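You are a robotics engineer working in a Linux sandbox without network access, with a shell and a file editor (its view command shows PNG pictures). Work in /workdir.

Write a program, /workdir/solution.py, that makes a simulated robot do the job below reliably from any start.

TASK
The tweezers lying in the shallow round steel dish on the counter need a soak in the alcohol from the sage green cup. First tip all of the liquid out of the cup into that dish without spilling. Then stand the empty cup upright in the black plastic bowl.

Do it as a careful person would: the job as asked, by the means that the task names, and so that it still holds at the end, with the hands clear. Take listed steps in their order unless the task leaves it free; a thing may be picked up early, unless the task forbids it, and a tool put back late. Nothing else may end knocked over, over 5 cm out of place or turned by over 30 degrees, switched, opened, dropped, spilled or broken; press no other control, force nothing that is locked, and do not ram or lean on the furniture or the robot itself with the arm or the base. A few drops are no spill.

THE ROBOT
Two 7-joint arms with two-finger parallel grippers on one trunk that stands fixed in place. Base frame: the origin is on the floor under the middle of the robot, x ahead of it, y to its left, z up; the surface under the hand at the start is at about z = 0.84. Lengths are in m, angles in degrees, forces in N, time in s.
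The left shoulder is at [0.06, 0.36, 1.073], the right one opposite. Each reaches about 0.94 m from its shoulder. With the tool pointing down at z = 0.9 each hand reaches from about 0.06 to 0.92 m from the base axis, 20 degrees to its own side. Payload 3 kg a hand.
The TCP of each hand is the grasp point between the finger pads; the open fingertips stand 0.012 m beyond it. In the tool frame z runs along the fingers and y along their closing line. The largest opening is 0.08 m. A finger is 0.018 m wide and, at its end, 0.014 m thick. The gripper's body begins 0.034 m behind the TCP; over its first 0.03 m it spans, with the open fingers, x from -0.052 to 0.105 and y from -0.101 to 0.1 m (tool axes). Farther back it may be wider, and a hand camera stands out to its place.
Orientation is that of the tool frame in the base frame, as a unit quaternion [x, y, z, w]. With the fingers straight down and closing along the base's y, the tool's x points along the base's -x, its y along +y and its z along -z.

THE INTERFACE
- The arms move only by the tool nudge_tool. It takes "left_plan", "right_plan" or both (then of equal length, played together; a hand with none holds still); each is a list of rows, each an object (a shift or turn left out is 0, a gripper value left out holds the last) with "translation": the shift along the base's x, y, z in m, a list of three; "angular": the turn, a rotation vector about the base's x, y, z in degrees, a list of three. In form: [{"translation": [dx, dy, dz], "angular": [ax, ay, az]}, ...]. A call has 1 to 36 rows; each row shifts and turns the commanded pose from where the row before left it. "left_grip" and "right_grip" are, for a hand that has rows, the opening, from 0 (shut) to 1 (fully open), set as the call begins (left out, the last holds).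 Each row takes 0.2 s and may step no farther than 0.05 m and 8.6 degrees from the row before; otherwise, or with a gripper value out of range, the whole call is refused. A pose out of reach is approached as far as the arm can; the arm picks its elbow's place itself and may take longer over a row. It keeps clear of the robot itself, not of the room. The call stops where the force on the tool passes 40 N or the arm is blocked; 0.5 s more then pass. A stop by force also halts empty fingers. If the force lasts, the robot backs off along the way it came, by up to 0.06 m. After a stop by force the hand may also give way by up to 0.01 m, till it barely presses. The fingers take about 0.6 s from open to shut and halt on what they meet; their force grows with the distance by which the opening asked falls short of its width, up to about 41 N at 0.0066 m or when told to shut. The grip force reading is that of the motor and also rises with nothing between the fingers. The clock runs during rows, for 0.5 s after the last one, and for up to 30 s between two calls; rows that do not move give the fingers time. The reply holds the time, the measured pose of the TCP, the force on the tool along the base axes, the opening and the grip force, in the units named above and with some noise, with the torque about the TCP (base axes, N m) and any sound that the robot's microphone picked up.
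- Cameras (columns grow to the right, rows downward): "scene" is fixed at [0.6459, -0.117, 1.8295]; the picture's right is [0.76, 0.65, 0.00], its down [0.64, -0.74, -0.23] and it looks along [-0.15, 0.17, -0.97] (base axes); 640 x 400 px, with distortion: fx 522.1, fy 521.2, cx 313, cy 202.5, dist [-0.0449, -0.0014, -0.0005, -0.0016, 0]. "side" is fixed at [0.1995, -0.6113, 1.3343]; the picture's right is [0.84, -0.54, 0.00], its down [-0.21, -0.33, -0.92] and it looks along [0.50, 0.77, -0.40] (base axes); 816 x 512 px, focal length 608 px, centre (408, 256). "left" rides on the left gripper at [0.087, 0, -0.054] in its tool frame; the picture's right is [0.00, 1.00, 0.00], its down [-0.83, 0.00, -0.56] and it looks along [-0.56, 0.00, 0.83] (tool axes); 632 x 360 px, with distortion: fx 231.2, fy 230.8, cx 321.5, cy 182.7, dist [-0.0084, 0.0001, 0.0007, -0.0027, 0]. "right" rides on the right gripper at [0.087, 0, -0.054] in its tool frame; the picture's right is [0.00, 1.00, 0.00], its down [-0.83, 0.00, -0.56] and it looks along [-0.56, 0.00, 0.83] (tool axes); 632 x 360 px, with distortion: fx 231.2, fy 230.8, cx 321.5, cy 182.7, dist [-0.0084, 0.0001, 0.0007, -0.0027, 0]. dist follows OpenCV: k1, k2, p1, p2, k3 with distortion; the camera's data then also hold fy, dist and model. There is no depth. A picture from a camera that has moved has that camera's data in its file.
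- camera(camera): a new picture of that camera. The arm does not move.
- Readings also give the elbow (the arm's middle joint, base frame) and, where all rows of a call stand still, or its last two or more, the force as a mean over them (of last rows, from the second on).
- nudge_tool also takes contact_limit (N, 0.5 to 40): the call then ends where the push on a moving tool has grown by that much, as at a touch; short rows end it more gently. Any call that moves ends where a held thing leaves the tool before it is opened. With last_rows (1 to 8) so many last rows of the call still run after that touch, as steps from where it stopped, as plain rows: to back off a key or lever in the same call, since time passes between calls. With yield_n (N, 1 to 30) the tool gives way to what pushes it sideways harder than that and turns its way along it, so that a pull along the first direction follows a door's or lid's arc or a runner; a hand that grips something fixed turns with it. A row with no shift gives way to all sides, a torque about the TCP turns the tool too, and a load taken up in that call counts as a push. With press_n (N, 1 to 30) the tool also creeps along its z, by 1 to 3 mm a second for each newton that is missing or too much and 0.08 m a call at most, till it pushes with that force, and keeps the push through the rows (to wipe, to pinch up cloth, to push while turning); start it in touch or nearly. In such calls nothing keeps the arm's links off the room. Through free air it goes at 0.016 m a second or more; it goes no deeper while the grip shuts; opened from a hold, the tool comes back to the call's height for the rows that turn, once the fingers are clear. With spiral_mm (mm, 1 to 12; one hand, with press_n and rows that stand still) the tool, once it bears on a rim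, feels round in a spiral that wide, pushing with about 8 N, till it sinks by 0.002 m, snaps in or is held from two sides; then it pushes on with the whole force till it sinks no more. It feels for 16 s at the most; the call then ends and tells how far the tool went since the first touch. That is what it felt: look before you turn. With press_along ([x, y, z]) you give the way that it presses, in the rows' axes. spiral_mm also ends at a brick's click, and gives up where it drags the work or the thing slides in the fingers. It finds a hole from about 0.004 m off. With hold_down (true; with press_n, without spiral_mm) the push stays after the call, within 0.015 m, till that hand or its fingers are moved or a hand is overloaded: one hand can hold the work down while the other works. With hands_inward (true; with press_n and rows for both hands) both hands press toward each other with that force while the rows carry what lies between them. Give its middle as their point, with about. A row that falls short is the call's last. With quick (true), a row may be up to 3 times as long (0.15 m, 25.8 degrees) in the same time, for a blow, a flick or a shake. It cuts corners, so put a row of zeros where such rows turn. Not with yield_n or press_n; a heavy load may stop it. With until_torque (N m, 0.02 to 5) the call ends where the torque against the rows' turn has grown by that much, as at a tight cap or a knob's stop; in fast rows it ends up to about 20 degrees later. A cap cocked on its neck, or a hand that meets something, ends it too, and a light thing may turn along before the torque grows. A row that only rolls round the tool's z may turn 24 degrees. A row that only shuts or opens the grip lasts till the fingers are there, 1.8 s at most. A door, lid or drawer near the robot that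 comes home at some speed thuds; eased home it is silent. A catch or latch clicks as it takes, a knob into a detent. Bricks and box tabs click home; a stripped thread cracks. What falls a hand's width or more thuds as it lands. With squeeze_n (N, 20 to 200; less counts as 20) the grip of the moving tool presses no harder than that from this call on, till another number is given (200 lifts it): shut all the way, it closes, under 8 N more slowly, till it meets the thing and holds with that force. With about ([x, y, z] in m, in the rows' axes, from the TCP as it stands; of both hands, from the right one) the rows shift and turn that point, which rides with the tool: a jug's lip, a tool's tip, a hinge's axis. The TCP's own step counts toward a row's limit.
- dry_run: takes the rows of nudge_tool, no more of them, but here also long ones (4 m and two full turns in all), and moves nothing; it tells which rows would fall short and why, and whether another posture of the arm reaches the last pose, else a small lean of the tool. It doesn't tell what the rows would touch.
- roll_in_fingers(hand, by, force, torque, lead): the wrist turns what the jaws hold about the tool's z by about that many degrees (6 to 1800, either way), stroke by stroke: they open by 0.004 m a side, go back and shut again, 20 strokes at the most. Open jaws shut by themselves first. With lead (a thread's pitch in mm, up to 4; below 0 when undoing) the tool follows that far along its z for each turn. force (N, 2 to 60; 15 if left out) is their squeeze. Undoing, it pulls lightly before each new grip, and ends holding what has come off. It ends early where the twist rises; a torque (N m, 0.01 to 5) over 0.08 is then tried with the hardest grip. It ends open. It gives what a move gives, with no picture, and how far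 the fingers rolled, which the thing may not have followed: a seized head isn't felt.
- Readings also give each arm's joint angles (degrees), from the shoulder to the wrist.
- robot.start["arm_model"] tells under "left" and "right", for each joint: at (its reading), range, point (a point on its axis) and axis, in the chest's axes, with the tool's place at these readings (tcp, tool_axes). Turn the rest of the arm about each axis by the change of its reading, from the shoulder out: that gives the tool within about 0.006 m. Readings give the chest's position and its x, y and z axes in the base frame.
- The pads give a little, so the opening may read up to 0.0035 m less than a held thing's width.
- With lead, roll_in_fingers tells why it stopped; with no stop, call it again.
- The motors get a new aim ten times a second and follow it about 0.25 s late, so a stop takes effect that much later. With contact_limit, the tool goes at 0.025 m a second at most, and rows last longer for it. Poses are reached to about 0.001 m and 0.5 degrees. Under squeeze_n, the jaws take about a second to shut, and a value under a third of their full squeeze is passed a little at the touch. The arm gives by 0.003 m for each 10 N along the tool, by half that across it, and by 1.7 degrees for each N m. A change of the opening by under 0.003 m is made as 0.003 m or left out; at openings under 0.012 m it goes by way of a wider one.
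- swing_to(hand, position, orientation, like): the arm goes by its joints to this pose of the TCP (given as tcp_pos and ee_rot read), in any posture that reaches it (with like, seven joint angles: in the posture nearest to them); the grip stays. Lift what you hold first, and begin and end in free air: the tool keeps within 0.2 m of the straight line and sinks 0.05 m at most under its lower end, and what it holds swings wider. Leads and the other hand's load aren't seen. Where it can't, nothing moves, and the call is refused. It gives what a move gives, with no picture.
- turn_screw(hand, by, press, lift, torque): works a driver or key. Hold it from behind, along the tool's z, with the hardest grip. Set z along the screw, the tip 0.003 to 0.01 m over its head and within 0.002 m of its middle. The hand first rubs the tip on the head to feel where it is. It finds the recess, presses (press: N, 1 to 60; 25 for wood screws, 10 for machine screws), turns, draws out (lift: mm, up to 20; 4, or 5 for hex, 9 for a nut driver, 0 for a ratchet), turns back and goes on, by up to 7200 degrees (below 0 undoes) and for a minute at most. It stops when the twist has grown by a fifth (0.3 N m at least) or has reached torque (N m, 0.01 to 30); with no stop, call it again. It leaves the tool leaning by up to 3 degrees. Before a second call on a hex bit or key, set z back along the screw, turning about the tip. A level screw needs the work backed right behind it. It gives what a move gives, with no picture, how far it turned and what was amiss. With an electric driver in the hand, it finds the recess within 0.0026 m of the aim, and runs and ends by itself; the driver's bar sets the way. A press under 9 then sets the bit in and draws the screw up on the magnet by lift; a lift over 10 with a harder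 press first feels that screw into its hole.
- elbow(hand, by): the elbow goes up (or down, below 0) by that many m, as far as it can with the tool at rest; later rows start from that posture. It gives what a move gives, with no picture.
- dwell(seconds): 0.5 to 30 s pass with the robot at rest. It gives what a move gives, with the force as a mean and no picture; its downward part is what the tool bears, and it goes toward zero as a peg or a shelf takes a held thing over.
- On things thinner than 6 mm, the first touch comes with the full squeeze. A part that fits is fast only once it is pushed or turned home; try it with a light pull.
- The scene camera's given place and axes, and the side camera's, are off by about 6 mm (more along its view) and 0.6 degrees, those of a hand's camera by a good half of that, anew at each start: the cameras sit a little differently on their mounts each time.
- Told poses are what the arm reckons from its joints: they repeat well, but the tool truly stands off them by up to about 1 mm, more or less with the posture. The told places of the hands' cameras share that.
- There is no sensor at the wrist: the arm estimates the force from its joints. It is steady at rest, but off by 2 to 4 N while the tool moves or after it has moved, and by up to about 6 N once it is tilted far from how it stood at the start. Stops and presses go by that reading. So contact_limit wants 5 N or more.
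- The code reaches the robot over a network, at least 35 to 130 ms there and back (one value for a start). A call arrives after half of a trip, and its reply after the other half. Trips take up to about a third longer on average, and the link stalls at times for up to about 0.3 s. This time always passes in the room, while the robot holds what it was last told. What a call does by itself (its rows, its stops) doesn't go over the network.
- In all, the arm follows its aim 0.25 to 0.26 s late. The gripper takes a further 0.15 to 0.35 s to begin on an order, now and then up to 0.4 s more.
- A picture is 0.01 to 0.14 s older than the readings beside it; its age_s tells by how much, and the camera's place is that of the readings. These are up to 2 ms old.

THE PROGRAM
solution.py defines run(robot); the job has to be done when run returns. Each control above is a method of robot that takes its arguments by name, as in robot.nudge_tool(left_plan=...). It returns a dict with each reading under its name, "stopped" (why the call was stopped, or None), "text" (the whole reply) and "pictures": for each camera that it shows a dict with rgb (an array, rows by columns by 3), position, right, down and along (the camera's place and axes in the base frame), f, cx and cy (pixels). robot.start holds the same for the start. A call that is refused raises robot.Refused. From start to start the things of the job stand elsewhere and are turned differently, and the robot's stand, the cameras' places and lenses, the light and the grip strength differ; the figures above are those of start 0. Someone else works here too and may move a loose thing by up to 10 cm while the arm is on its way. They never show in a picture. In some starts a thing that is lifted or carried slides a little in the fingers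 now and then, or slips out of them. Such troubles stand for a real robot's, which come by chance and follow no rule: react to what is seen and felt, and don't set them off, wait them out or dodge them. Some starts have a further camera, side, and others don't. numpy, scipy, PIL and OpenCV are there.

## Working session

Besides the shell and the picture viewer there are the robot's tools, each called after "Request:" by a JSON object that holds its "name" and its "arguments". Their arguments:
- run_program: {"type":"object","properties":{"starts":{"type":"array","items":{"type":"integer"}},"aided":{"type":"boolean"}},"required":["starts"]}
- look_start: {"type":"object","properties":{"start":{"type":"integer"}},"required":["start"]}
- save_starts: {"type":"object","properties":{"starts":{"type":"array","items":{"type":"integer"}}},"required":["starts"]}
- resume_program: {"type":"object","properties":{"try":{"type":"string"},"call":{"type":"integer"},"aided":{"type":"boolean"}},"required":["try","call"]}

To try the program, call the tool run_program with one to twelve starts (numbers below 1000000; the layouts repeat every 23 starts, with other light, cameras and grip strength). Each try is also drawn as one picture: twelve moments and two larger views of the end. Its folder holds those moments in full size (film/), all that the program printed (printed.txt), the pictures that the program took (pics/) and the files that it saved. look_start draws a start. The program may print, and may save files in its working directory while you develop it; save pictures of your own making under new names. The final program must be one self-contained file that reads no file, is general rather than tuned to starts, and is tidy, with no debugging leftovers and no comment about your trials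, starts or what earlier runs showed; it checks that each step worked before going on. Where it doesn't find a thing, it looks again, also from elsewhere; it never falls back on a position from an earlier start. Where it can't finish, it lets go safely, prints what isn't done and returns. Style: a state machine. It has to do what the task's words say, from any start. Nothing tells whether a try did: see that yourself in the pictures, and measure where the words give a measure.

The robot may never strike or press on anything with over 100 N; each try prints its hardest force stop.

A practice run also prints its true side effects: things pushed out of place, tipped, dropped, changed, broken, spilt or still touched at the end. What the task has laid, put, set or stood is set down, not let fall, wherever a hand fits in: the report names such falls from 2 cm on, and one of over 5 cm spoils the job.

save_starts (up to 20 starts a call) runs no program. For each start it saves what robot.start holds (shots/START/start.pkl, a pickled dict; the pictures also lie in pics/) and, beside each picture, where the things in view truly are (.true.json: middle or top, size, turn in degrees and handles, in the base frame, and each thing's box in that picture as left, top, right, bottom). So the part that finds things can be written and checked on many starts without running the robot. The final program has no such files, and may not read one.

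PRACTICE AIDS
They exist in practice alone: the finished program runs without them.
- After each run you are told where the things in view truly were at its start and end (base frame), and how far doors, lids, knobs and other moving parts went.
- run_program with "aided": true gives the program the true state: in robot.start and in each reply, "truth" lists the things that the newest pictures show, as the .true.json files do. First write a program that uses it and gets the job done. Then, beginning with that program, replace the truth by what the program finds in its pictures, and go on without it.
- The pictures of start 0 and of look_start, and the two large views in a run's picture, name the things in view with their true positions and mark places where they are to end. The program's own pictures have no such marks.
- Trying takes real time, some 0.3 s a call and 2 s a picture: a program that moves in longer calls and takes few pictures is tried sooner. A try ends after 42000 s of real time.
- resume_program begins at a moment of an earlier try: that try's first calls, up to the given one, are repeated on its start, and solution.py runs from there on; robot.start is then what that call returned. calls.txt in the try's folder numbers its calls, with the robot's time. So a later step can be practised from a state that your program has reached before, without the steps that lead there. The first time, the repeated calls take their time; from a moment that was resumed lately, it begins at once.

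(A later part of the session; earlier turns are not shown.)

```bash
sed -n 330,700p /workdir/solution.py
```

```text
def mount_error(view, pose):
    """By how much a hand camera sits off its told place, in tool axes, from where it sees the
    open pads; None if they don't show clearly."""
    outline = np.vstack([np.linspace(a, b, 7)[1:-1] for a, b in zip(PAD_OUTLINE, PAD_OUTLINE[1:])])
    outward = 0.07 * (outline - PAD_OUTLINE.mean(0))
    sides = [np.vstack([side, side * [1, -1, 1]]) for side in (outline + outward, outline - outward)]
    best = np.zeros(3)
    for reach, count in ((0.012, 25), (0.001, 9)):
        shifts = best + lattice(*[(-reach, reach, count)] * 3)
        outside, inside = (view.lightness(placed(side - shifts[:, None], pose)) for side in sides)
        contrast = np.clip(outside - inside, -0.6, 0.6).mean(1)
        best = shifts[contrast.argmax()]
    return best if contrast.max() > 0.45 else None


class Eyes:
    """Takes pictures and makes views of them, with each hand camera's mount corrected."""

    def __init__(self, robot, arms):
        self.robot = robot
        self.arms = {arm.side: arm for arm in arms}
        self.cameras = list(robot.start["pictures"])
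        self.mounts = dict.fromkeys(self.arms)

    def view(self, camera):
        view = View(self.robot.camera(camera=camera)["pictures"][camera])
        if camera in self.arms:
            arm = self.arms[camera]
            if self.mounts[camera] is None and arm.gap > 0.078:
                self.mounts[camera] = mount_error(view, arm.pose)
            if self.mounts[camera] is not None:
                view.position += arm.pose.R @ self.mounts[camera]
        return view

    def hide_hand(self, view, arm):
        for side in (1, -1):
            view.hide(placed((FINGER + [0, arm.gap / 2, 0]) * [1, side, 1], arm.pose))
        if arm.grip:
            view.hide(placed(arm.grip.points, arm.pose))

    def views(self, but=None):
        """New views from all cameras but one."""
        views = {camera: self.view(camera) for camera in self.cameras if camera != but}
        for camera in views.keys() & self.arms.keys():
            self.hide_hand(views[camera], self.arms[camera])
        return list(views.values())


# ---------------------------------------------------------------- arms

class Arm:
    """One arm: its kinematics, for judging paths, its moves, and its grip on the cup."""

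    ROW_TIME = 0.2
    MAX_ROWS = 36
    STRETCHED = np.radians(28)      # the elbow's angle at the longest reach
    LONGEST = 0.929                 # from the shoulder to a standing cup, seen from above

    def __init__(self, robot, side):
        self.robot, self.side = robot, side
        self.outward = 1 if side == "left" else -1
        self.reading = robot.start
        self.grip = None
        model = robot.start["arm_model"][side]
        chest = np.array(robot.start["chest position"])
        self.home_joints = np.radians(model["at"])
        self.home = Pose(np.array(model["tcp"]) + chest, self.pose.R)
        self.limits = np.radians(model["range"]).T
        self.pivots = np.array(model["point"]) + chest
        self.axes = np.array([unit(np.array(axis)) for axis in model["axis"]])

    @property
    def pose(self):
        return Pose(np.array(self.reading[f"{self.side}_tcp_pos"]),
                    Rotation.from_quat(self.reading[f"{self.side}_ee_rot"]).as_matrix())

    @property
    def heading(self):
        x, y, _ = self.pose.R[:, 2]
        return np.arctan2(y, x)

    @property
    def joints(self):
        return np.radians(self.reading[f"{self.side}_joint angles"])

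    @property
    def gap(self):
        return self.reading[f"{self.side}_finger_gap"]

    @property
    def holds_cup(self):
        return abs(self.gap - 2 * CUP.rim) < 0.007

    def bearing(self, spot):
        dx, dy = spot - self.pivots[0, :2]
        return np.arctan2(dy, dx)

    def nearest(self, spot, spare=0.0):
        """The spot, or the nearest one at which the arm reaches a cup with this much to spare."""
        beyond = distance(spot, self.pivots[0, :2]) + spare - self.LONGEST
        return spot - max(0.0, beyond) * toward(self.bearing(spot))

    def headings(self, spot):
        """Headings of the tool worth trying at a spot, about the line from the shoulder."""
        return self.bearing(spot) + self.outward * np.radians([60, 45, 30, 20, 10, 0, -10, -25])

    def forward(self, joints):
        """The tool's pose, the Jacobian and the wrist's centre at these joint angles."""
        R, shift, pivots, axes = np.eye(3), np.zeros(3), [], []
        for pivot, axis, angle in zip(self.pivots, self.axes, joints - self.home_joints):
            pivots.append(R @ pivot + shift)
            axes.append(R @ axis)
            R = R @ turn(axis * angle)
            shift = pivots[-1] - R @ pivot
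        tcp = R @ self.home.p + shift
        jacobian = np.hstack([np.cross(axes, tcp - np.array(pivots)), axes]).T
        return Pose(tcp, R @ self.home.R), jacobian, pivots[4]

    def solve(self, joints, pose, rounds=10):
        """Least change of the joints that reaches a pose, and by how much it falls short."""
        for _ in range(rounds):
            now, jacobian, _ = self.forward(joints)
            error = np.r_[pose.p - now.p, turn_between(now.R, pose.R)]
            if np.abs(error).max() < 3e-4:
                break
            step = jacobian.T @ np.linalg.solve(jacobian @ jacobian.T + 3e-5 * np.eye(6), error)
            joints = np.clip(joints + step * min(1.0, 0.3 / np.abs(step).max()), *self.limits)
            joints[3] = max(joints[3], self.STRETCHED)
        return joints, max(np.linalg.norm(error[:3]), 0.1 * np.linalg.norm(error[3:]))

    def postures(self, pose):
        """Elbow-up postures for a pose, the wrist beside or under the hand."""
        swivel = -self.outward * np.degrees(self.bearing(pose.p[:2]))
        seeds = ([swivel, 25, 10, 110, -85, 30, -70], [swivel, 55, 5, 65, -15, 15, -165])
        found = (self.solve(np.radians(seed), pose, rounds=40) for seed in seeds)
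        return [joints for joints, short in found if short < 0.001]

    def strain(self, joints, path):
        """How near a path comes to joint ends, to singular postures and, with the wrist, to the
        counter (infinite if it is out of reach), and the joints at its end."""
        worst = 0.0
        for pose in path:
            joints, short = self.solve(joints, pose)
            if short > 0.005:
                return np.inf, joints
            _, jacobian, wrist = self.forward(joints)
            slack = min((joints - self.limits[0]).min(), (self.limits[1] - joints).min())
            agility = np.linalg.svd(jacobian, compute_uv=False)[-1]
            worst = max(worst, max(0.0, 1 - slack / 0.5) ** 2 + max(0.0, 1 - agility / 0.14) ** 2
                        + max(0.0, COUNTER + 0.135 - wrist[2]) / 0.02 + max(0.0, short / 0.001 - 1))
        return worst, joints

    def rows(self, path):
        return [{"translation": (b.p - a.p).tolist(),
                 "angular": np.degrees(turn_between(a.R, b.R)).tolist()}
                for a, b in zip([self.pose] + path, path)]

    def can_follow(self, path):
        rows = self.rows(path[::-1 - len(path) // self.MAX_ROWS][::-1])
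        return "fall short" not in self.robot.dry_run(**{f"{self.side}_plan": rows})["text"]

    def is_at(self, pose):
        turned = np.linalg.norm(turn_between(self.pose.R, pose.R))
        return distance(self.pose.p, pose.p) < 0.006 and turned < np.radians(4)

    def nudge(self, rows, **options):
        self.reading = self.robot.nudge_tool(**{f"{self.side}_plan": rows}, **options)
        return self.reading["stopped"]

    def follow(self, path, speed=0.15, turn_speed=35, **options):
        """Go along a path, easing in and out of each call. Returns why it stopped, or None."""
        path = [self.pose] + path
        spans = [max(distance(a.p, b.p) / speed, 1e-6,
                     np.degrees(np.linalg.norm(turn_between(a.R, b.R))) / turn_speed)
                 for a, b in zip(path, path[1:])]
        clock = np.r_[0, np.cumsum(spans)]
        rows = 2 + int(1.5 * clock[-1] / self.ROW_TIME)
        calls = -(-rows // self.MAX_ROWS)
        share = np.linspace(0, 1, -(-rows // calls) + 1)[1:]
        for call in range(calls):
            times = (call + share ** 2 * (3 - 2 * share)) / calls * clock[-1]
            marks = np.interp(times, clock, np.arange(len(path)))
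            starts = np.minimum(marks.astype(int), len(spans) - 1)
            poses = [blend(path[i], path[i + 1], mark - i) for i, mark in zip(starts, marks)]
            stopped = self.nudge(self.rows(poses), **options)
            if stopped or not self.is_at(poses[-1]):
                return stopped or "the arm fell short of its path"
        return None

    def swing(self, pose, joints):
        """Go to a pose by the joints. Returns whether the arm got there."""
        with suppress(self.robot.Refused):
            self.reading = self.robot.swing_to(
                hand=self.side, position=pose.p.tolist(), like=np.degrees(joints).tolist(),
                orientation=Rotation.from_matrix(pose.R).as_quat().tolist())
        return self.is_at(pose)

    def rise(self):
        lack = COUNTER + 0.25 - self.pose.p[2]
        if lack > 0.01:
            self.follow([raised(self.pose, lack)], speed=0.1)

    def park(self):
        """Go out of the way, to where the hand's camera overlooks the counter."""
        pose = Pose(np.array([0.36, 0.45 * self.outward, 1.3]), self.home.R)
        if not self.is_at(pose):
            self.rise()
            self.swing(pose, self.home_joints)

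    def set_fingers(self, opening):
        self.nudge([{}] * 5, **{f"{self.side}_grip": opening})

    def wait(self, seconds):
        self.reading = self.robot.dwell(seconds=seconds)


# ---------------------------------------------------------------- paths

# Points on the hand in tool axes: palm, back, the box under it, camera, fingers.
HAND_POINTS = np.vstack([
    lattice((-0.022, 0.022, 2), (-0.102, 0.102, 11), (-0.034, -0.034, 1)),
    lattice((-0.033, 0.033, 2), (-0.104, 0.104, 11), (-0.1, -0.1, 1)),
    lattice((-0.052, -0.052, 1), (-0.02, 0.02, 3), (-0.085, -0.045, 3)),
    lattice((0.07, 0.106, 3), (-0.014, 0.014, 2), (-0.075, -0.038, 3)),
    lattice((-0.009, 0.009, 2), (-0.04, 0.04, 2), (0.012, 0.012, 1)),
    lattice((-0.011, 0.011, 2), (-0.054, 0.054, 2), (-0.02, -0.02, 1))])

CLUTTER_HEIGHT = 0.025      # of small things that may lie anywhere under the hand
CARRY_HEIGHT = 0.012        # of the cup's foot over the bare counter
SLIDE_ROOM = 0.015          # kept under the cup where it crosses a rim, should it slide
GRASP_HEIGHTS = (0.18, 0.11, 0.045, 0.0)
POUR_TILTS = np.arange(0, 111, 5)
POUR_STYLES = ((30, 0.0), (45, 0.01), (55, 0.025))   # the lip's angle, the aim's shift

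Grasp = namedtuple("Grasp", "cost heading path posture")
Carry = namedtuple("Carry", "cost heading way finish")


def clearance(points, places, elsewhere):
    """Least height of points over the dish and the bowl, and over this height elsewhere."""
    ground = np.full(len(points), elsewhere)
    for shape in (DISH, BOWL):
        away = distance(points[:, :2], places[shape]) - shape.extent
        ground = np.maximum(ground, np.interp(away, [0.006, 0.02], [shape.height, elsewhere]))
    return (points[:, 2] - COUNTER - ground).min()


def foot_height(grip, pose):
    return placed(grip.foot, pose)[2] - COUNTER


def skimming(grip, pose, places):
    """The pose at the height at which the hand and the cup just clear everything."""
    cup = placed(grip.points, pose)
    slid = cup - SLIDE_ROOM * pose.R @ grip.axis
    room = min(clearance(placed(HAND_POINTS, pose), places, CLUTTER_HEIGHT) - 0.01,
               clearance(np.vstack([cup, slid]), places, -SLIDE_ROOM) - 0.007,
               cup[:, 2].min() - COUNTER - CARRY_HEIGHT)
    return raised(pose, -room)


def evenly(spots):
    """Spots about 6 mm apart along the line through the given ones."""
    gone = np.r_[0, np.cumsum(distance(spots[1:], spots[:-1]))]
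    marks = np.linspace(0, gone[-1], 3 + int(gone[-1] / 0.006))
    return np.column_stack([np.interp(marks, gone, values) for values in spots.T])


def pulled_taut(corners, places):
    """A line pulled taut round the dish and the bowl; it comes no nearer to them than its ends."""
    spots = evenly(np.array(corners))
    for _ in range(150):
        spots[1:-1] = (spots[:-2] + spots[2:]) / 2
        for shape in (DISH, BOWL):
            away = distance(spots, places[shape]) + 1e-6
            berth = min(shape.extent + CUP.rim + 0.022, away[0], away[-1])
            spots = places[shape] + (spots - places[shape]) * np.maximum(1, berth / away)[:, None]
    return evenly(spots)


def low_ways(grip, start, end, places):
    """Ways between two poses that keep the cup low and slope up only to clear a rim: the
    direct one and, if that has a hump, one round the dish's side that faces away from the bowl."""
    first, last = (placed(grip.foot, pose)[:2] for pose in (start, end))
    beyond = places[DISH] + 0.11 * unit(places[DISH] - places[BOWL])
    for corners in ([first, last], [first, beyond, last]):
        spots = pulled_taut(corners, places)
        turns = [pose.R for pose in [start] + line(start, end, len(spots) - 1)]
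        way = [skimming(grip, Pose(np.r_[spot, COUNTER] - R @ grip.foot, R), places)
               for spot, R in zip(spots, turns)]
        heights = np.array([pose.p[2] for pose in way])
        sloped = (heights - 4 * distance(spots[:, None], spots)).max(1)
        yield [raised(pose, lift) for pose, lift in zip(way, sloped - heights)]
        if heights.max() < max(heights[0], heights[-1]) + 0.003:
            return


def legs(grip, way):
    """The way in short pieces, cut only where the cup is low, and always before it rises."""
    low = [foot_height(grip, pose) < CARRY_HEIGHT + 0.003 for pose in way]
    begin = 0
    for end in range(1, len(way)):
        if low[end - 1] and (not low[end] or distance(way[begin].p, way[end].p) > 0.09):
            yield way[begin:end]
            begin = end
    yield way[begin:]


def pour_path(grip, places, heading, lip_angle, nearer):
    """Poses that tip the cup through POUR_TILTS from beside the dish: its foot stays low until
    the lip is over the dish's middle, and from then on it turns about the lip."""
    spoke = grip.spoke(lip_angle)
    lip = grip.rim + CUP.rim * spoke
    path = []
    for tilt in POUR_TILTS:
        sine, cosine = np.sin(np.radians(tilt)), np.cos(np.radians(tilt))
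        R = orientation(cosine * grip.axis - sine * spoke, heading)
        flow = R @ (sine * grip.axis + cosine * spoke)
        aim = places[DISH] - ramp(tilt, 20, 55) * nearer * toward(heading)
        short = max(0.017, DISH.extent + 0.025 - CUP.height * sine)
        path.append(skimming(grip, Pose(np.r_[aim, COUNTER] - short * flow - R @ lip, R), places))
    return path


def spare_spot(places, near):
    """The nearest spot of the counter at which the cup stands well clear of the dish and the bowl."""
    spots = sheet(near, np.eye(2), 0.2, 0.01).reshape(-1, 2)
    spots = spots[spots[:, 0] >= COUNTER_FRONT + CUP.rim]
    for shape in (DISH, BOWL):
        spots = spots[distance(spots, places[shape]) > shape.extent + CUP.rim + 0.02]
    return spots[distance(spots, near).argmin()]


# ---------------------------------------------------------------- plans

def ranked(plans):
    return sorted((plan for plan in plans if np.isfinite(plan.cost)), key=lambda plan: plan.cost)


def crowding(pose, places):
    """A cost that grows as the hand comes near the dish or the bowl."""
    return max(0.0, 0.012 - clearance(placed(HAND_POINTS, pose), places, 0.0)) / 0.008


def grasp_plans(arm, places, foot):
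    """Ways down to the cup from high over it, best first. They may end a little short of it."""
    aim = arm.nearest(places[CUP])
    short = distance(aim, places[CUP])
    plans = []
    for heading in arm.headings(aim) if short < 0.035 else ():
        path = [USUAL_GRIP.upright(aim, heading, foot + height) for height in GRASP_HEIGHTS]
        for posture in arm.postures(path[0]):
            cost = arm.strain(posture, path)[0] + crowding(path[-1], places)
            plans.append(Grasp(cost + 0.08 * abs(heading) + short / 0.003, heading, path, posture))
    return ranked(plans)


def carries(arm, start, joints, grip, places, heading, finish, cost):
    """The ways to a finishing move, with costs added for strain, height, length and turning."""
    for way in low_ways(grip, start, finish[0], places):
        lift = max(foot_height(grip, pose) for pose in way) - CARRY_HEIGHT
        toil = lift / 0.025 + len(way) / 120 + 0.1 * np.linalg.norm(turn_between(start.R, finish[0].R))
        yield Carry(cost + toil + arm.strain(joints, way[6::6] + finish[::2])[0], heading, way, finish)


def pour_plans(arm, start, joints, grip, places):
    """Ways to carry the cup to the dish and tip it, best first. The lip lies between one finger
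    and the cup's front. It costs to pour from higher up or off the dish's middle."""
    plans = []
    for heading, (angle, nearer) in product(arm.headings(places[DISH]), POUR_STYLES):
        path = pour_path(grip, places, heading, arm.outward * np.radians(angle), nearer)
```

```bash
sed -n 700,1070p /workdir/solution.py
```

```text
        path = pour_path(grip, places, heading, arm.outward * np.radians(angle), nearer)
        lowest = np.array([placed(grip.points, pose)[:, 2].min() for pose in path]) - COUNTER
        cost = lowest[POUR_TILTS <= 95].mean() / 0.015 + angle / 50 + nearer / 0.008
        plans += carries(arm, start, joints, grip, places, heading, path, cost)
    return ranked(plans)


def stand_plans(arm, start, joints, grip, places, spot, floor, short=0.0):
    """Ways to carry the cup upright to a spot, or this far short of it, and lower it, best first."""
    plans = []
    for heading in arm.headings(spot):
        end = grip.upright(spot - short * toward(heading), heading, floor)
        plans += carries(arm, start, joints, grip, places, heading, [end], crowding(end, places))
    return ranked(plans)


# ---------------------------------------------------------------- the job

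FOUND, GLIMPSED = 1.4, 0.85     # votes of the views for a place: two agree, or one is sure
SURE_FIT = 0.65
LOOKOUTS = np.array([(0.7, 0.2), (0.7, -0.2), (0.85, 0.1), (0.85, -0.1)])
MAX_STEPS = 100


class State(Enum):
    """Each working state is run by the method of Job that has its name."""
    SURVEY = auto()
    REACH = auto()
    DESCEND = auto()
    GRASP = auto()
    TO_DISH = auto()
    POUR = auto()
    INSPECT = auto()
    TO_BOWL = auto()
    STAND = auto()
    CHECK = auto()
    SET_ASIDE = auto()
    RECOVER = auto()
    DONE = auto()
    FAILED = auto()


class Setback(Exception):
    """Why a step can't go on, and the state that deals with it."""

    def __init__(self, why, state):
        super().__init__(why)
        self.state = state


class Job:
    def __init__(self, robot):
        self.robot = robot
        self.arms = [Arm(robot, side) for side in ("left", "right")]
        self.eyes = Eyes(robot, self.arms)
        self.plan = None
        self.places = {}
        self.missing = [CUP, DISH, BOWL]
        self.misses = {shape: [] for shape in self.missing}
        self.handing_over = False
        self.tips = 0
        self.poured = False

    def run(self):
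        state = State.SURVEY
        for _ in range(MAX_STEPS):
            try:
                state = getattr(self, state.name.lower())()
            except Setback as setback:
                print(f"{state.name}: {setback}")
                state = setback.state
            except self.robot.Refused as refusal:
                print(f"{state.name}: the robot refused a call: {refusal}")
                state = State.FAILED
            if state in (State.DONE, State.FAILED):
                break
        if state is State.DONE:
            print("Done: the liquid is in the dish and the empty cup stands in the bowl.")
        else:
            self.give_up()

    # ------------------------------------------------------------ states

    def survey(self):
        """Find the things whose places aren't known."""
        for needed in self.vantages():
            views = self.eyes.views()
            for shape in list(self.missing):
                spot, votes = search(views, shape, misses=self.misses[shape])
                if votes > needed:
                    self.places[shape] = spot
                    self.missing.remove(shape)
            if not self.missing:
                return State.REACH
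        raise Setback("not found: " + ", ".join(shape.name for shape in self.missing), State.FAILED)

    def reach(self):
        """Bring the hand that suits the rest of the job best high over the cup."""
        plans = {arm: grasp_plans(arm, self.places, self.footing(CUP)) for arm in self.arms}
        for arm in sorted(filter(plans.get, plans), key=lambda arm: self.effort(arm, plans[arm][0])):
            self.work_with(arm)
            for plan in plans[arm]:
                if arm.swing(plan.path[0], plan.posture):
                    self.plan = plan
                    return State.DESCEND
        raise Setback("neither arm reaches the cup", State.FAILED)

    def descend(self):
        """Lower the open hand round the cup in steps, centring it anew before each."""
        arm, planned = self.arm, self.places[CUP]
        self.look(CUP)
        for heights in zip(GRASP_HEIGHTS, GRASP_HEIGHTS[1:]):
            aim, foot = arm.nearest(self.places[CUP]), self.footing(CUP)
            path = [USUAL_GRIP.upright(aim, self.plan.heading, foot + height) for height in heights]
            if distance(self.places[CUP], planned) > 0.03 or np.isinf(arm.strain(arm.joints, path)[0]):
                raise Setback("the planned grasp no longer suits the cup's place", State.REACH)
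            self.go(path, **({} if heights[1] else {"speed": 0.025, "contact_limit": 10}))
            self.look(CUP)
        if distance(aim, arm.nearest(self.places[CUP])) > 0.005:
            raise Setback("the cup isn't in the middle of the hand", State.REACH)
        if distance(aim, self.places[CUP]) > 0.012:
            raise Setback("the cup is out of reach", State.FAILED)
        return State.GRASP

    def grasp(self):
        """Shut the fingers, and see how the cup sits in them."""
        arm = self.arm
        arm.set_fingers(0)
        seen = cup_in_hand(self.eyes.view(arm.side), arm.pose)
        if not (arm.holds_cup and seen):
            raise Setback("the fingers didn't close well on the cup", State.RECOVER)
        arm.grip = Grip(seen.rim, UP @ arm.pose.R)
        del self.places[CUP]
        return State.INSPECT if self.tips else State.TO_DISH

    def to_dish(self):
        """Carry the cup to the dish's side."""
        planned = self.places[DISH]
        self.choose(pour_plans)
        if not self.carry(DISH):
            return State.TO_DISH
        shift = np.r_[self.places[DISH] - planned, 0.0]
        self.plan = self.plan._replace(finish=[Pose(pose.p + shift, pose.R) for pose in self.plan.finish])
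        return State.POUR

    def pour(self):
        """Tip the cup past level in one motion, let it drain, and right it as it then sits."""
        arm, path = self.arm, self.plan.finish
        self.go(path[:1], speed=0.03)
        self.go(path[1:], speed=0.1, turn_speed=40)
        arm.wait(1.5)
        self.see_grip(self.eyes.view(arm.side))
        self.tips += arm.grip.is_firm()
        self.go([skimming(arm.grip, pose, self.places) for pose in path[::-1]], speed=0.12, turn_speed=45)
        if not arm.grip.is_firm():
            raise Setback("the cup has slid in the fingers as it was tipped", State.SET_ASIDE)
        return State.INSPECT

    def inspect(self):
        """Look into the tipped cup. If it doesn't look empty, it is tipped a second time."""
        view = self.look()
        self.poured = self.poured or self.tips > 1 or looks_empty(view, self.arm.pose, self.arm.grip)
        if not self.poured:
            raise Setback("the cup doesn't look empty", State.TO_DISH)
        return State.TO_BOWL

    def to_bowl(self):
        """Carry the cup over the bowl, a little short of its middle so that the far rim shows."""
        self.choose(stand_plans, self.places[BOWL], BOWL.floor, 0.02)
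        return State.STAND if self.carry(BOWL) else State.TO_BOWL

    def stand(self):
        """Lower the cup into the bowl, centre it there and let go of it on the bowl's floor."""
        aim = self.places[BOWL]
        self.go([self.arm.grip.upright(aim, self.plan.heading, height + SLIDE_ROOM)
                 for height in (BOWL.height, BOWL.floor)], speed=0.08)
        self.look(BOWL)
        if distance(aim, self.places[BOWL]) > 0.015:
            raise Setback("the bowl has been moved", State.TO_BOWL)
        self.set_down(self.places[BOWL], BOWL.floor)
        return State.CHECK

    def check(self):
        """See from above that the cup's rim is level, at its height, and inside the bowl."""
        self.look(CUP)
        if distance(self.places[CUP], self.places[BOWL]) > 0.02:
            raise Setback("the cup doesn't stand in the bowl", State.REACH)
        return State.DONE

    def set_aside(self):
        """Stand the cup on the counter: for a new grip, for the other arm, or to look round."""
        arm = self.arm
        self.see_grip(self.eyes.view(arm.side))
        foot = placed(arm.grip.foot, arm.pose)
        near, self.handing_over = BOTH_REACH if self.handing_over else foot[:2], False
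        spots = [spare_spot(self.places, arm.nearest(near, spare)) for spare in (0.03, 0.1, 0.17)]
        spot = spots[0]
        upright = degrees_between(arm.pose.R @ arm.grip.axis, UP) < 12
        if not upright or distance(foot, np.r_[spot, COUNTER]) > CARRY_HEIGHT + 0.004:
            spot = next((spot for spot in spots if self.adopt(stand_plans, spot, 0.0)), None)
            if spot is None:
                raise Setback("no free spot is in reach", State.FAILED)
            if not self.carry():
                return State.SET_ASIDE
        self.set_down(spot, 0.0)
        return State.SURVEY if self.missing else State.REACH

    def recover(self):
        """Get the hand clear of a cup that it doesn't hold as it should, and find the cup anew."""
        self.let_go()
        self.places.pop(CUP, None)
        if CUP not in self.missing:
            self.missing.append(CUP)
        return State.SURVEY

    def give_up(self):
        """Leave the cup standing and the hand clear, and tell what isn't done."""
        arm = self.arm
        with suppress(Setback, self.robot.Refused):
            if arm.grip:
                self.set_aside()
        with suppress(self.robot.Refused):
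            if arm.grip:
                arm.follow([raised(arm.pose, COUNTER - 0.008 - placed(arm.grip.foot, arm.pose)[2])],
                           speed=0.012, contact_limit=6)
            self.let_go()
        if not self.poured:
            print("Not done: the cup was tipped over the dish, but hasn't been seen empty." if self.tips
                  else "Not done: the liquid hasn't all been tipped into the dish.")
        print("Not done: the cup hasn't been stood in the bowl.")

    # ------------------------------------------------------------ choosing

    def effort(self, arm, grasp):
        """What the rest of the job costs an arm after this grasp; a step out of reach costs much."""
        state = (arm, grasp.path[-1], arm.strain(grasp.posture, grasp.path)[1], USUAL_GRIP, self.places)
        steps = [stand_plans(*state, self.places[BOWL], BOWL.floor)]
        if not self.poured:
            steps.insert(0, pour_plans(*state))
        return grasp.cost + sum(plans[0].cost if plans else penalty for plans, penalty in zip(steps, (20, 9)))

    def adopt(self, planner, *goal):
        """Take the best of a planner's plans that the arm can follow. Returns whether there is one."""
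        arm = self.arm
        plans = planner(arm, arm.pose, arm.joints, arm.grip, self.places, *goal)
        self.plan = next((plan for plan in plans if arm.can_follow(plan.way + plan.finish)), None)
        return self.plan is not None

    def choose(self, planner, *goal):
        """As `adopt`, for a step of the job: it needs a firm grip, and may need the other arm."""
        if not self.arm.grip.is_firm():
            raise Setback("the cup doesn't sit firmly in the fingers", State.SET_ASIDE)
        if not self.adopt(planner, *goal):
            self.handing_over = True
            raise Setback(f"out of the {self.arm.side} arm's reach", State.SET_ASIDE)

    def footing(self, shape):
        """How high over the counter a thing stands: the cup may stand in the dish or the bowl."""
        return max((other.floor for other in (DISH, BOWL) if shape is CUP
                    and distance(self.places[other], self.places[CUP]) < other.rim), default=0.0)

    # ------------------------------------------------------------ moving

    def work_with(self, arm):
        for other in self.arms:
            if other is not arm:
                other.park()
        arm.rise()
        self.arm = arm

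    def vantages(self):
        """Take the hands to one vantage after another; yields the votes that a find needs there."""
        yield FOUND
        for arm in self.arms:
            arm.park()
        yield FOUND
        for spot in LOOKOUTS:
            self.work_with(min(self.arms, key=lambda arm: distance(arm.home.p[:2], spot)))
            pose = USUAL_GRIP.upright(spot, self.arm.bearing(spot), foot=0.25)
            if any(self.arm.swing(pose, joints) for joints in self.arm.postures(pose)):
                yield GLIMPSED

    def go(self, path, **options):
        stopped = self.arm.follow(path, **options)
        self.feel_grip()
        if stopped:
            raise Setback(stopped, State.SET_ASIDE if self.arm.grip else State.RECOVER)

    def carry(self, target=None):
        """Carry the cup along the planned way, looking after each leg; after the last the target
        has to show. Returns False as soon as the grip or a place is no longer as planned."""
        grip, places, way = self.arm.grip, dict(self.places), self.plan.way
        for leg in legs(grip, way):
            self.go(leg, speed=0.12 if self.poured else 0.06, turn_speed=35 if self.poured else 22)
            self.look(target if leg[-1] is way[-1] else None)
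            moved = max(distance(self.places[shape], spot) for shape, spot in places.items())
            if self.arm.grip is not grip or moved > 0.015:
                return False
        return True

    def set_down(self, spot, floor):
        """Lower the cup till it is felt to touch and is seen to be on this floor, then let go."""
        arm = self.arm
        for slack in (0.004, 0.007, 0.011):
            under = arm.grip.upright(spot, arm.heading, floor - 2 * slack)
            touched = arm.follow([under], speed=0.012, contact_limit=6)
            self.feel_grip()
            self.see_grip(self.eyes.view(arm.side))
            foot = placed(arm.grip.foot, arm.pose)
            if touched and foot[2] < COUNTER + floor + slack:
                self.places[CUP] = foot[:2]
                return self.let_go()
        raise Setback("the cup didn't come to stand", State.SET_ASIDE)

    def let_go(self):
        """Open and rise. Fingers that have shut over a lost cup rise before they open."""
        arm = self.arm
        arm.grip = None
        if arm.holds_cup:
            arm.set_fingers(0.85)
        arm.rise()
        arm.set_fingers(1)

    # ------------------------------------------------------------ watching

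    def feel_grip(self):
        if self.arm.grip and not self.arm.holds_cup:
            raise Setback("the cup has slipped out of the fingers", State.RECOVER)

    def see_grip(self, view):
        arm = self.arm
        seen = cup_in_hand(view, arm.pose)
        if seen and seen.differs(arm.grip):
            arm.grip = seen

    def look(self, needed=None):
        """Look with the working hand at the cup in it and at the things near it."""
        arm = self.arm
        view = self.eyes.view(arm.side)
        if arm.grip:
            self.see_grip(view)
        self.eyes.hide_hand(view, arm)
        for shape, spot in self.places.items():
            if distance(spot, arm.pose.p[:2]) < 0.22 and not self.track(view, shape) and shape is needed:
                self.missing.append(shape)
                self.misses[shape].append(spot)
                raise Setback(f"the {shape.name} isn't where it was",
                              State.SET_ASIDE if arm.grip else State.RECOVER)
        return view

    def track(self, view, shape):
        """Correct a thing's place from the hand's view. Where that doesn't show it there, look
        for it round about with all cameras. Returns whether it was seen."""
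        spot, foot = self.places[shape], self.footing(shape)
        found = sight(view, shape, spot, foot)
        if found.fit < SURE_FIT or distance(found.spot, spot) > 0.015:
            rough, votes = search([view] + self.eyes.views(but=self.arm.side), shape, spot, 0.12)
            found = sight(view, shape, rough, foot)
            if found.fit < SURE_FIT or votes < GLIMPSED:
                if votes > GLIMPSED and distance(rough, spot) > 0.02:
                    self.places[shape] = rough
                return votes > FOUND
        self.places[shape] = found.spot
        return True


def run(robot):
    Job(robot).run()
```

```bash
cd /workdir && (python3 -m pyflakes solution.py 2>&1 || true); awk 'length>112{print FILENAME": "FNR": "length}' solution.py; grep -n -i -E "open\(|pickle|truth|debug|start [0-9]|trial" solution.py; python3 - <<'E'
import ast,re
src=open('/workdir/solution.py').read()
t=ast.parse(src)
names=set()
for n in ast.walk(t):
    if isinstance(n,(ast.FunctionDef,ast.ClassDef)): names.add(n.name)
    if isinstance(n,ast.Assign):
        for x in n.targets:
            for y in ast.walk(x):
                if isinstance(y,ast.Name): names.add(y.id)
                if isinstance(y,ast.Attribute): names.add(y.attr)
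    if isinstance(n,(ast.Import,ast.ImportFrom)):
        for a in n.names: names.add(a.asname or a.name)
for n in sorted(names):
    if len(re.findall(r'\b'+re.escape(n)+r'\b',src))<2: print('once:',n)
E
md5sum solution.py
```

```text
python3.13: No module named pyflakes
once: check
once: descend
once: inspect
once: recover
once: survey
once: to_bowl
once: to_dish
33d7ab7851358ab82c8cc34e3bdb8fa9  solution.py
```

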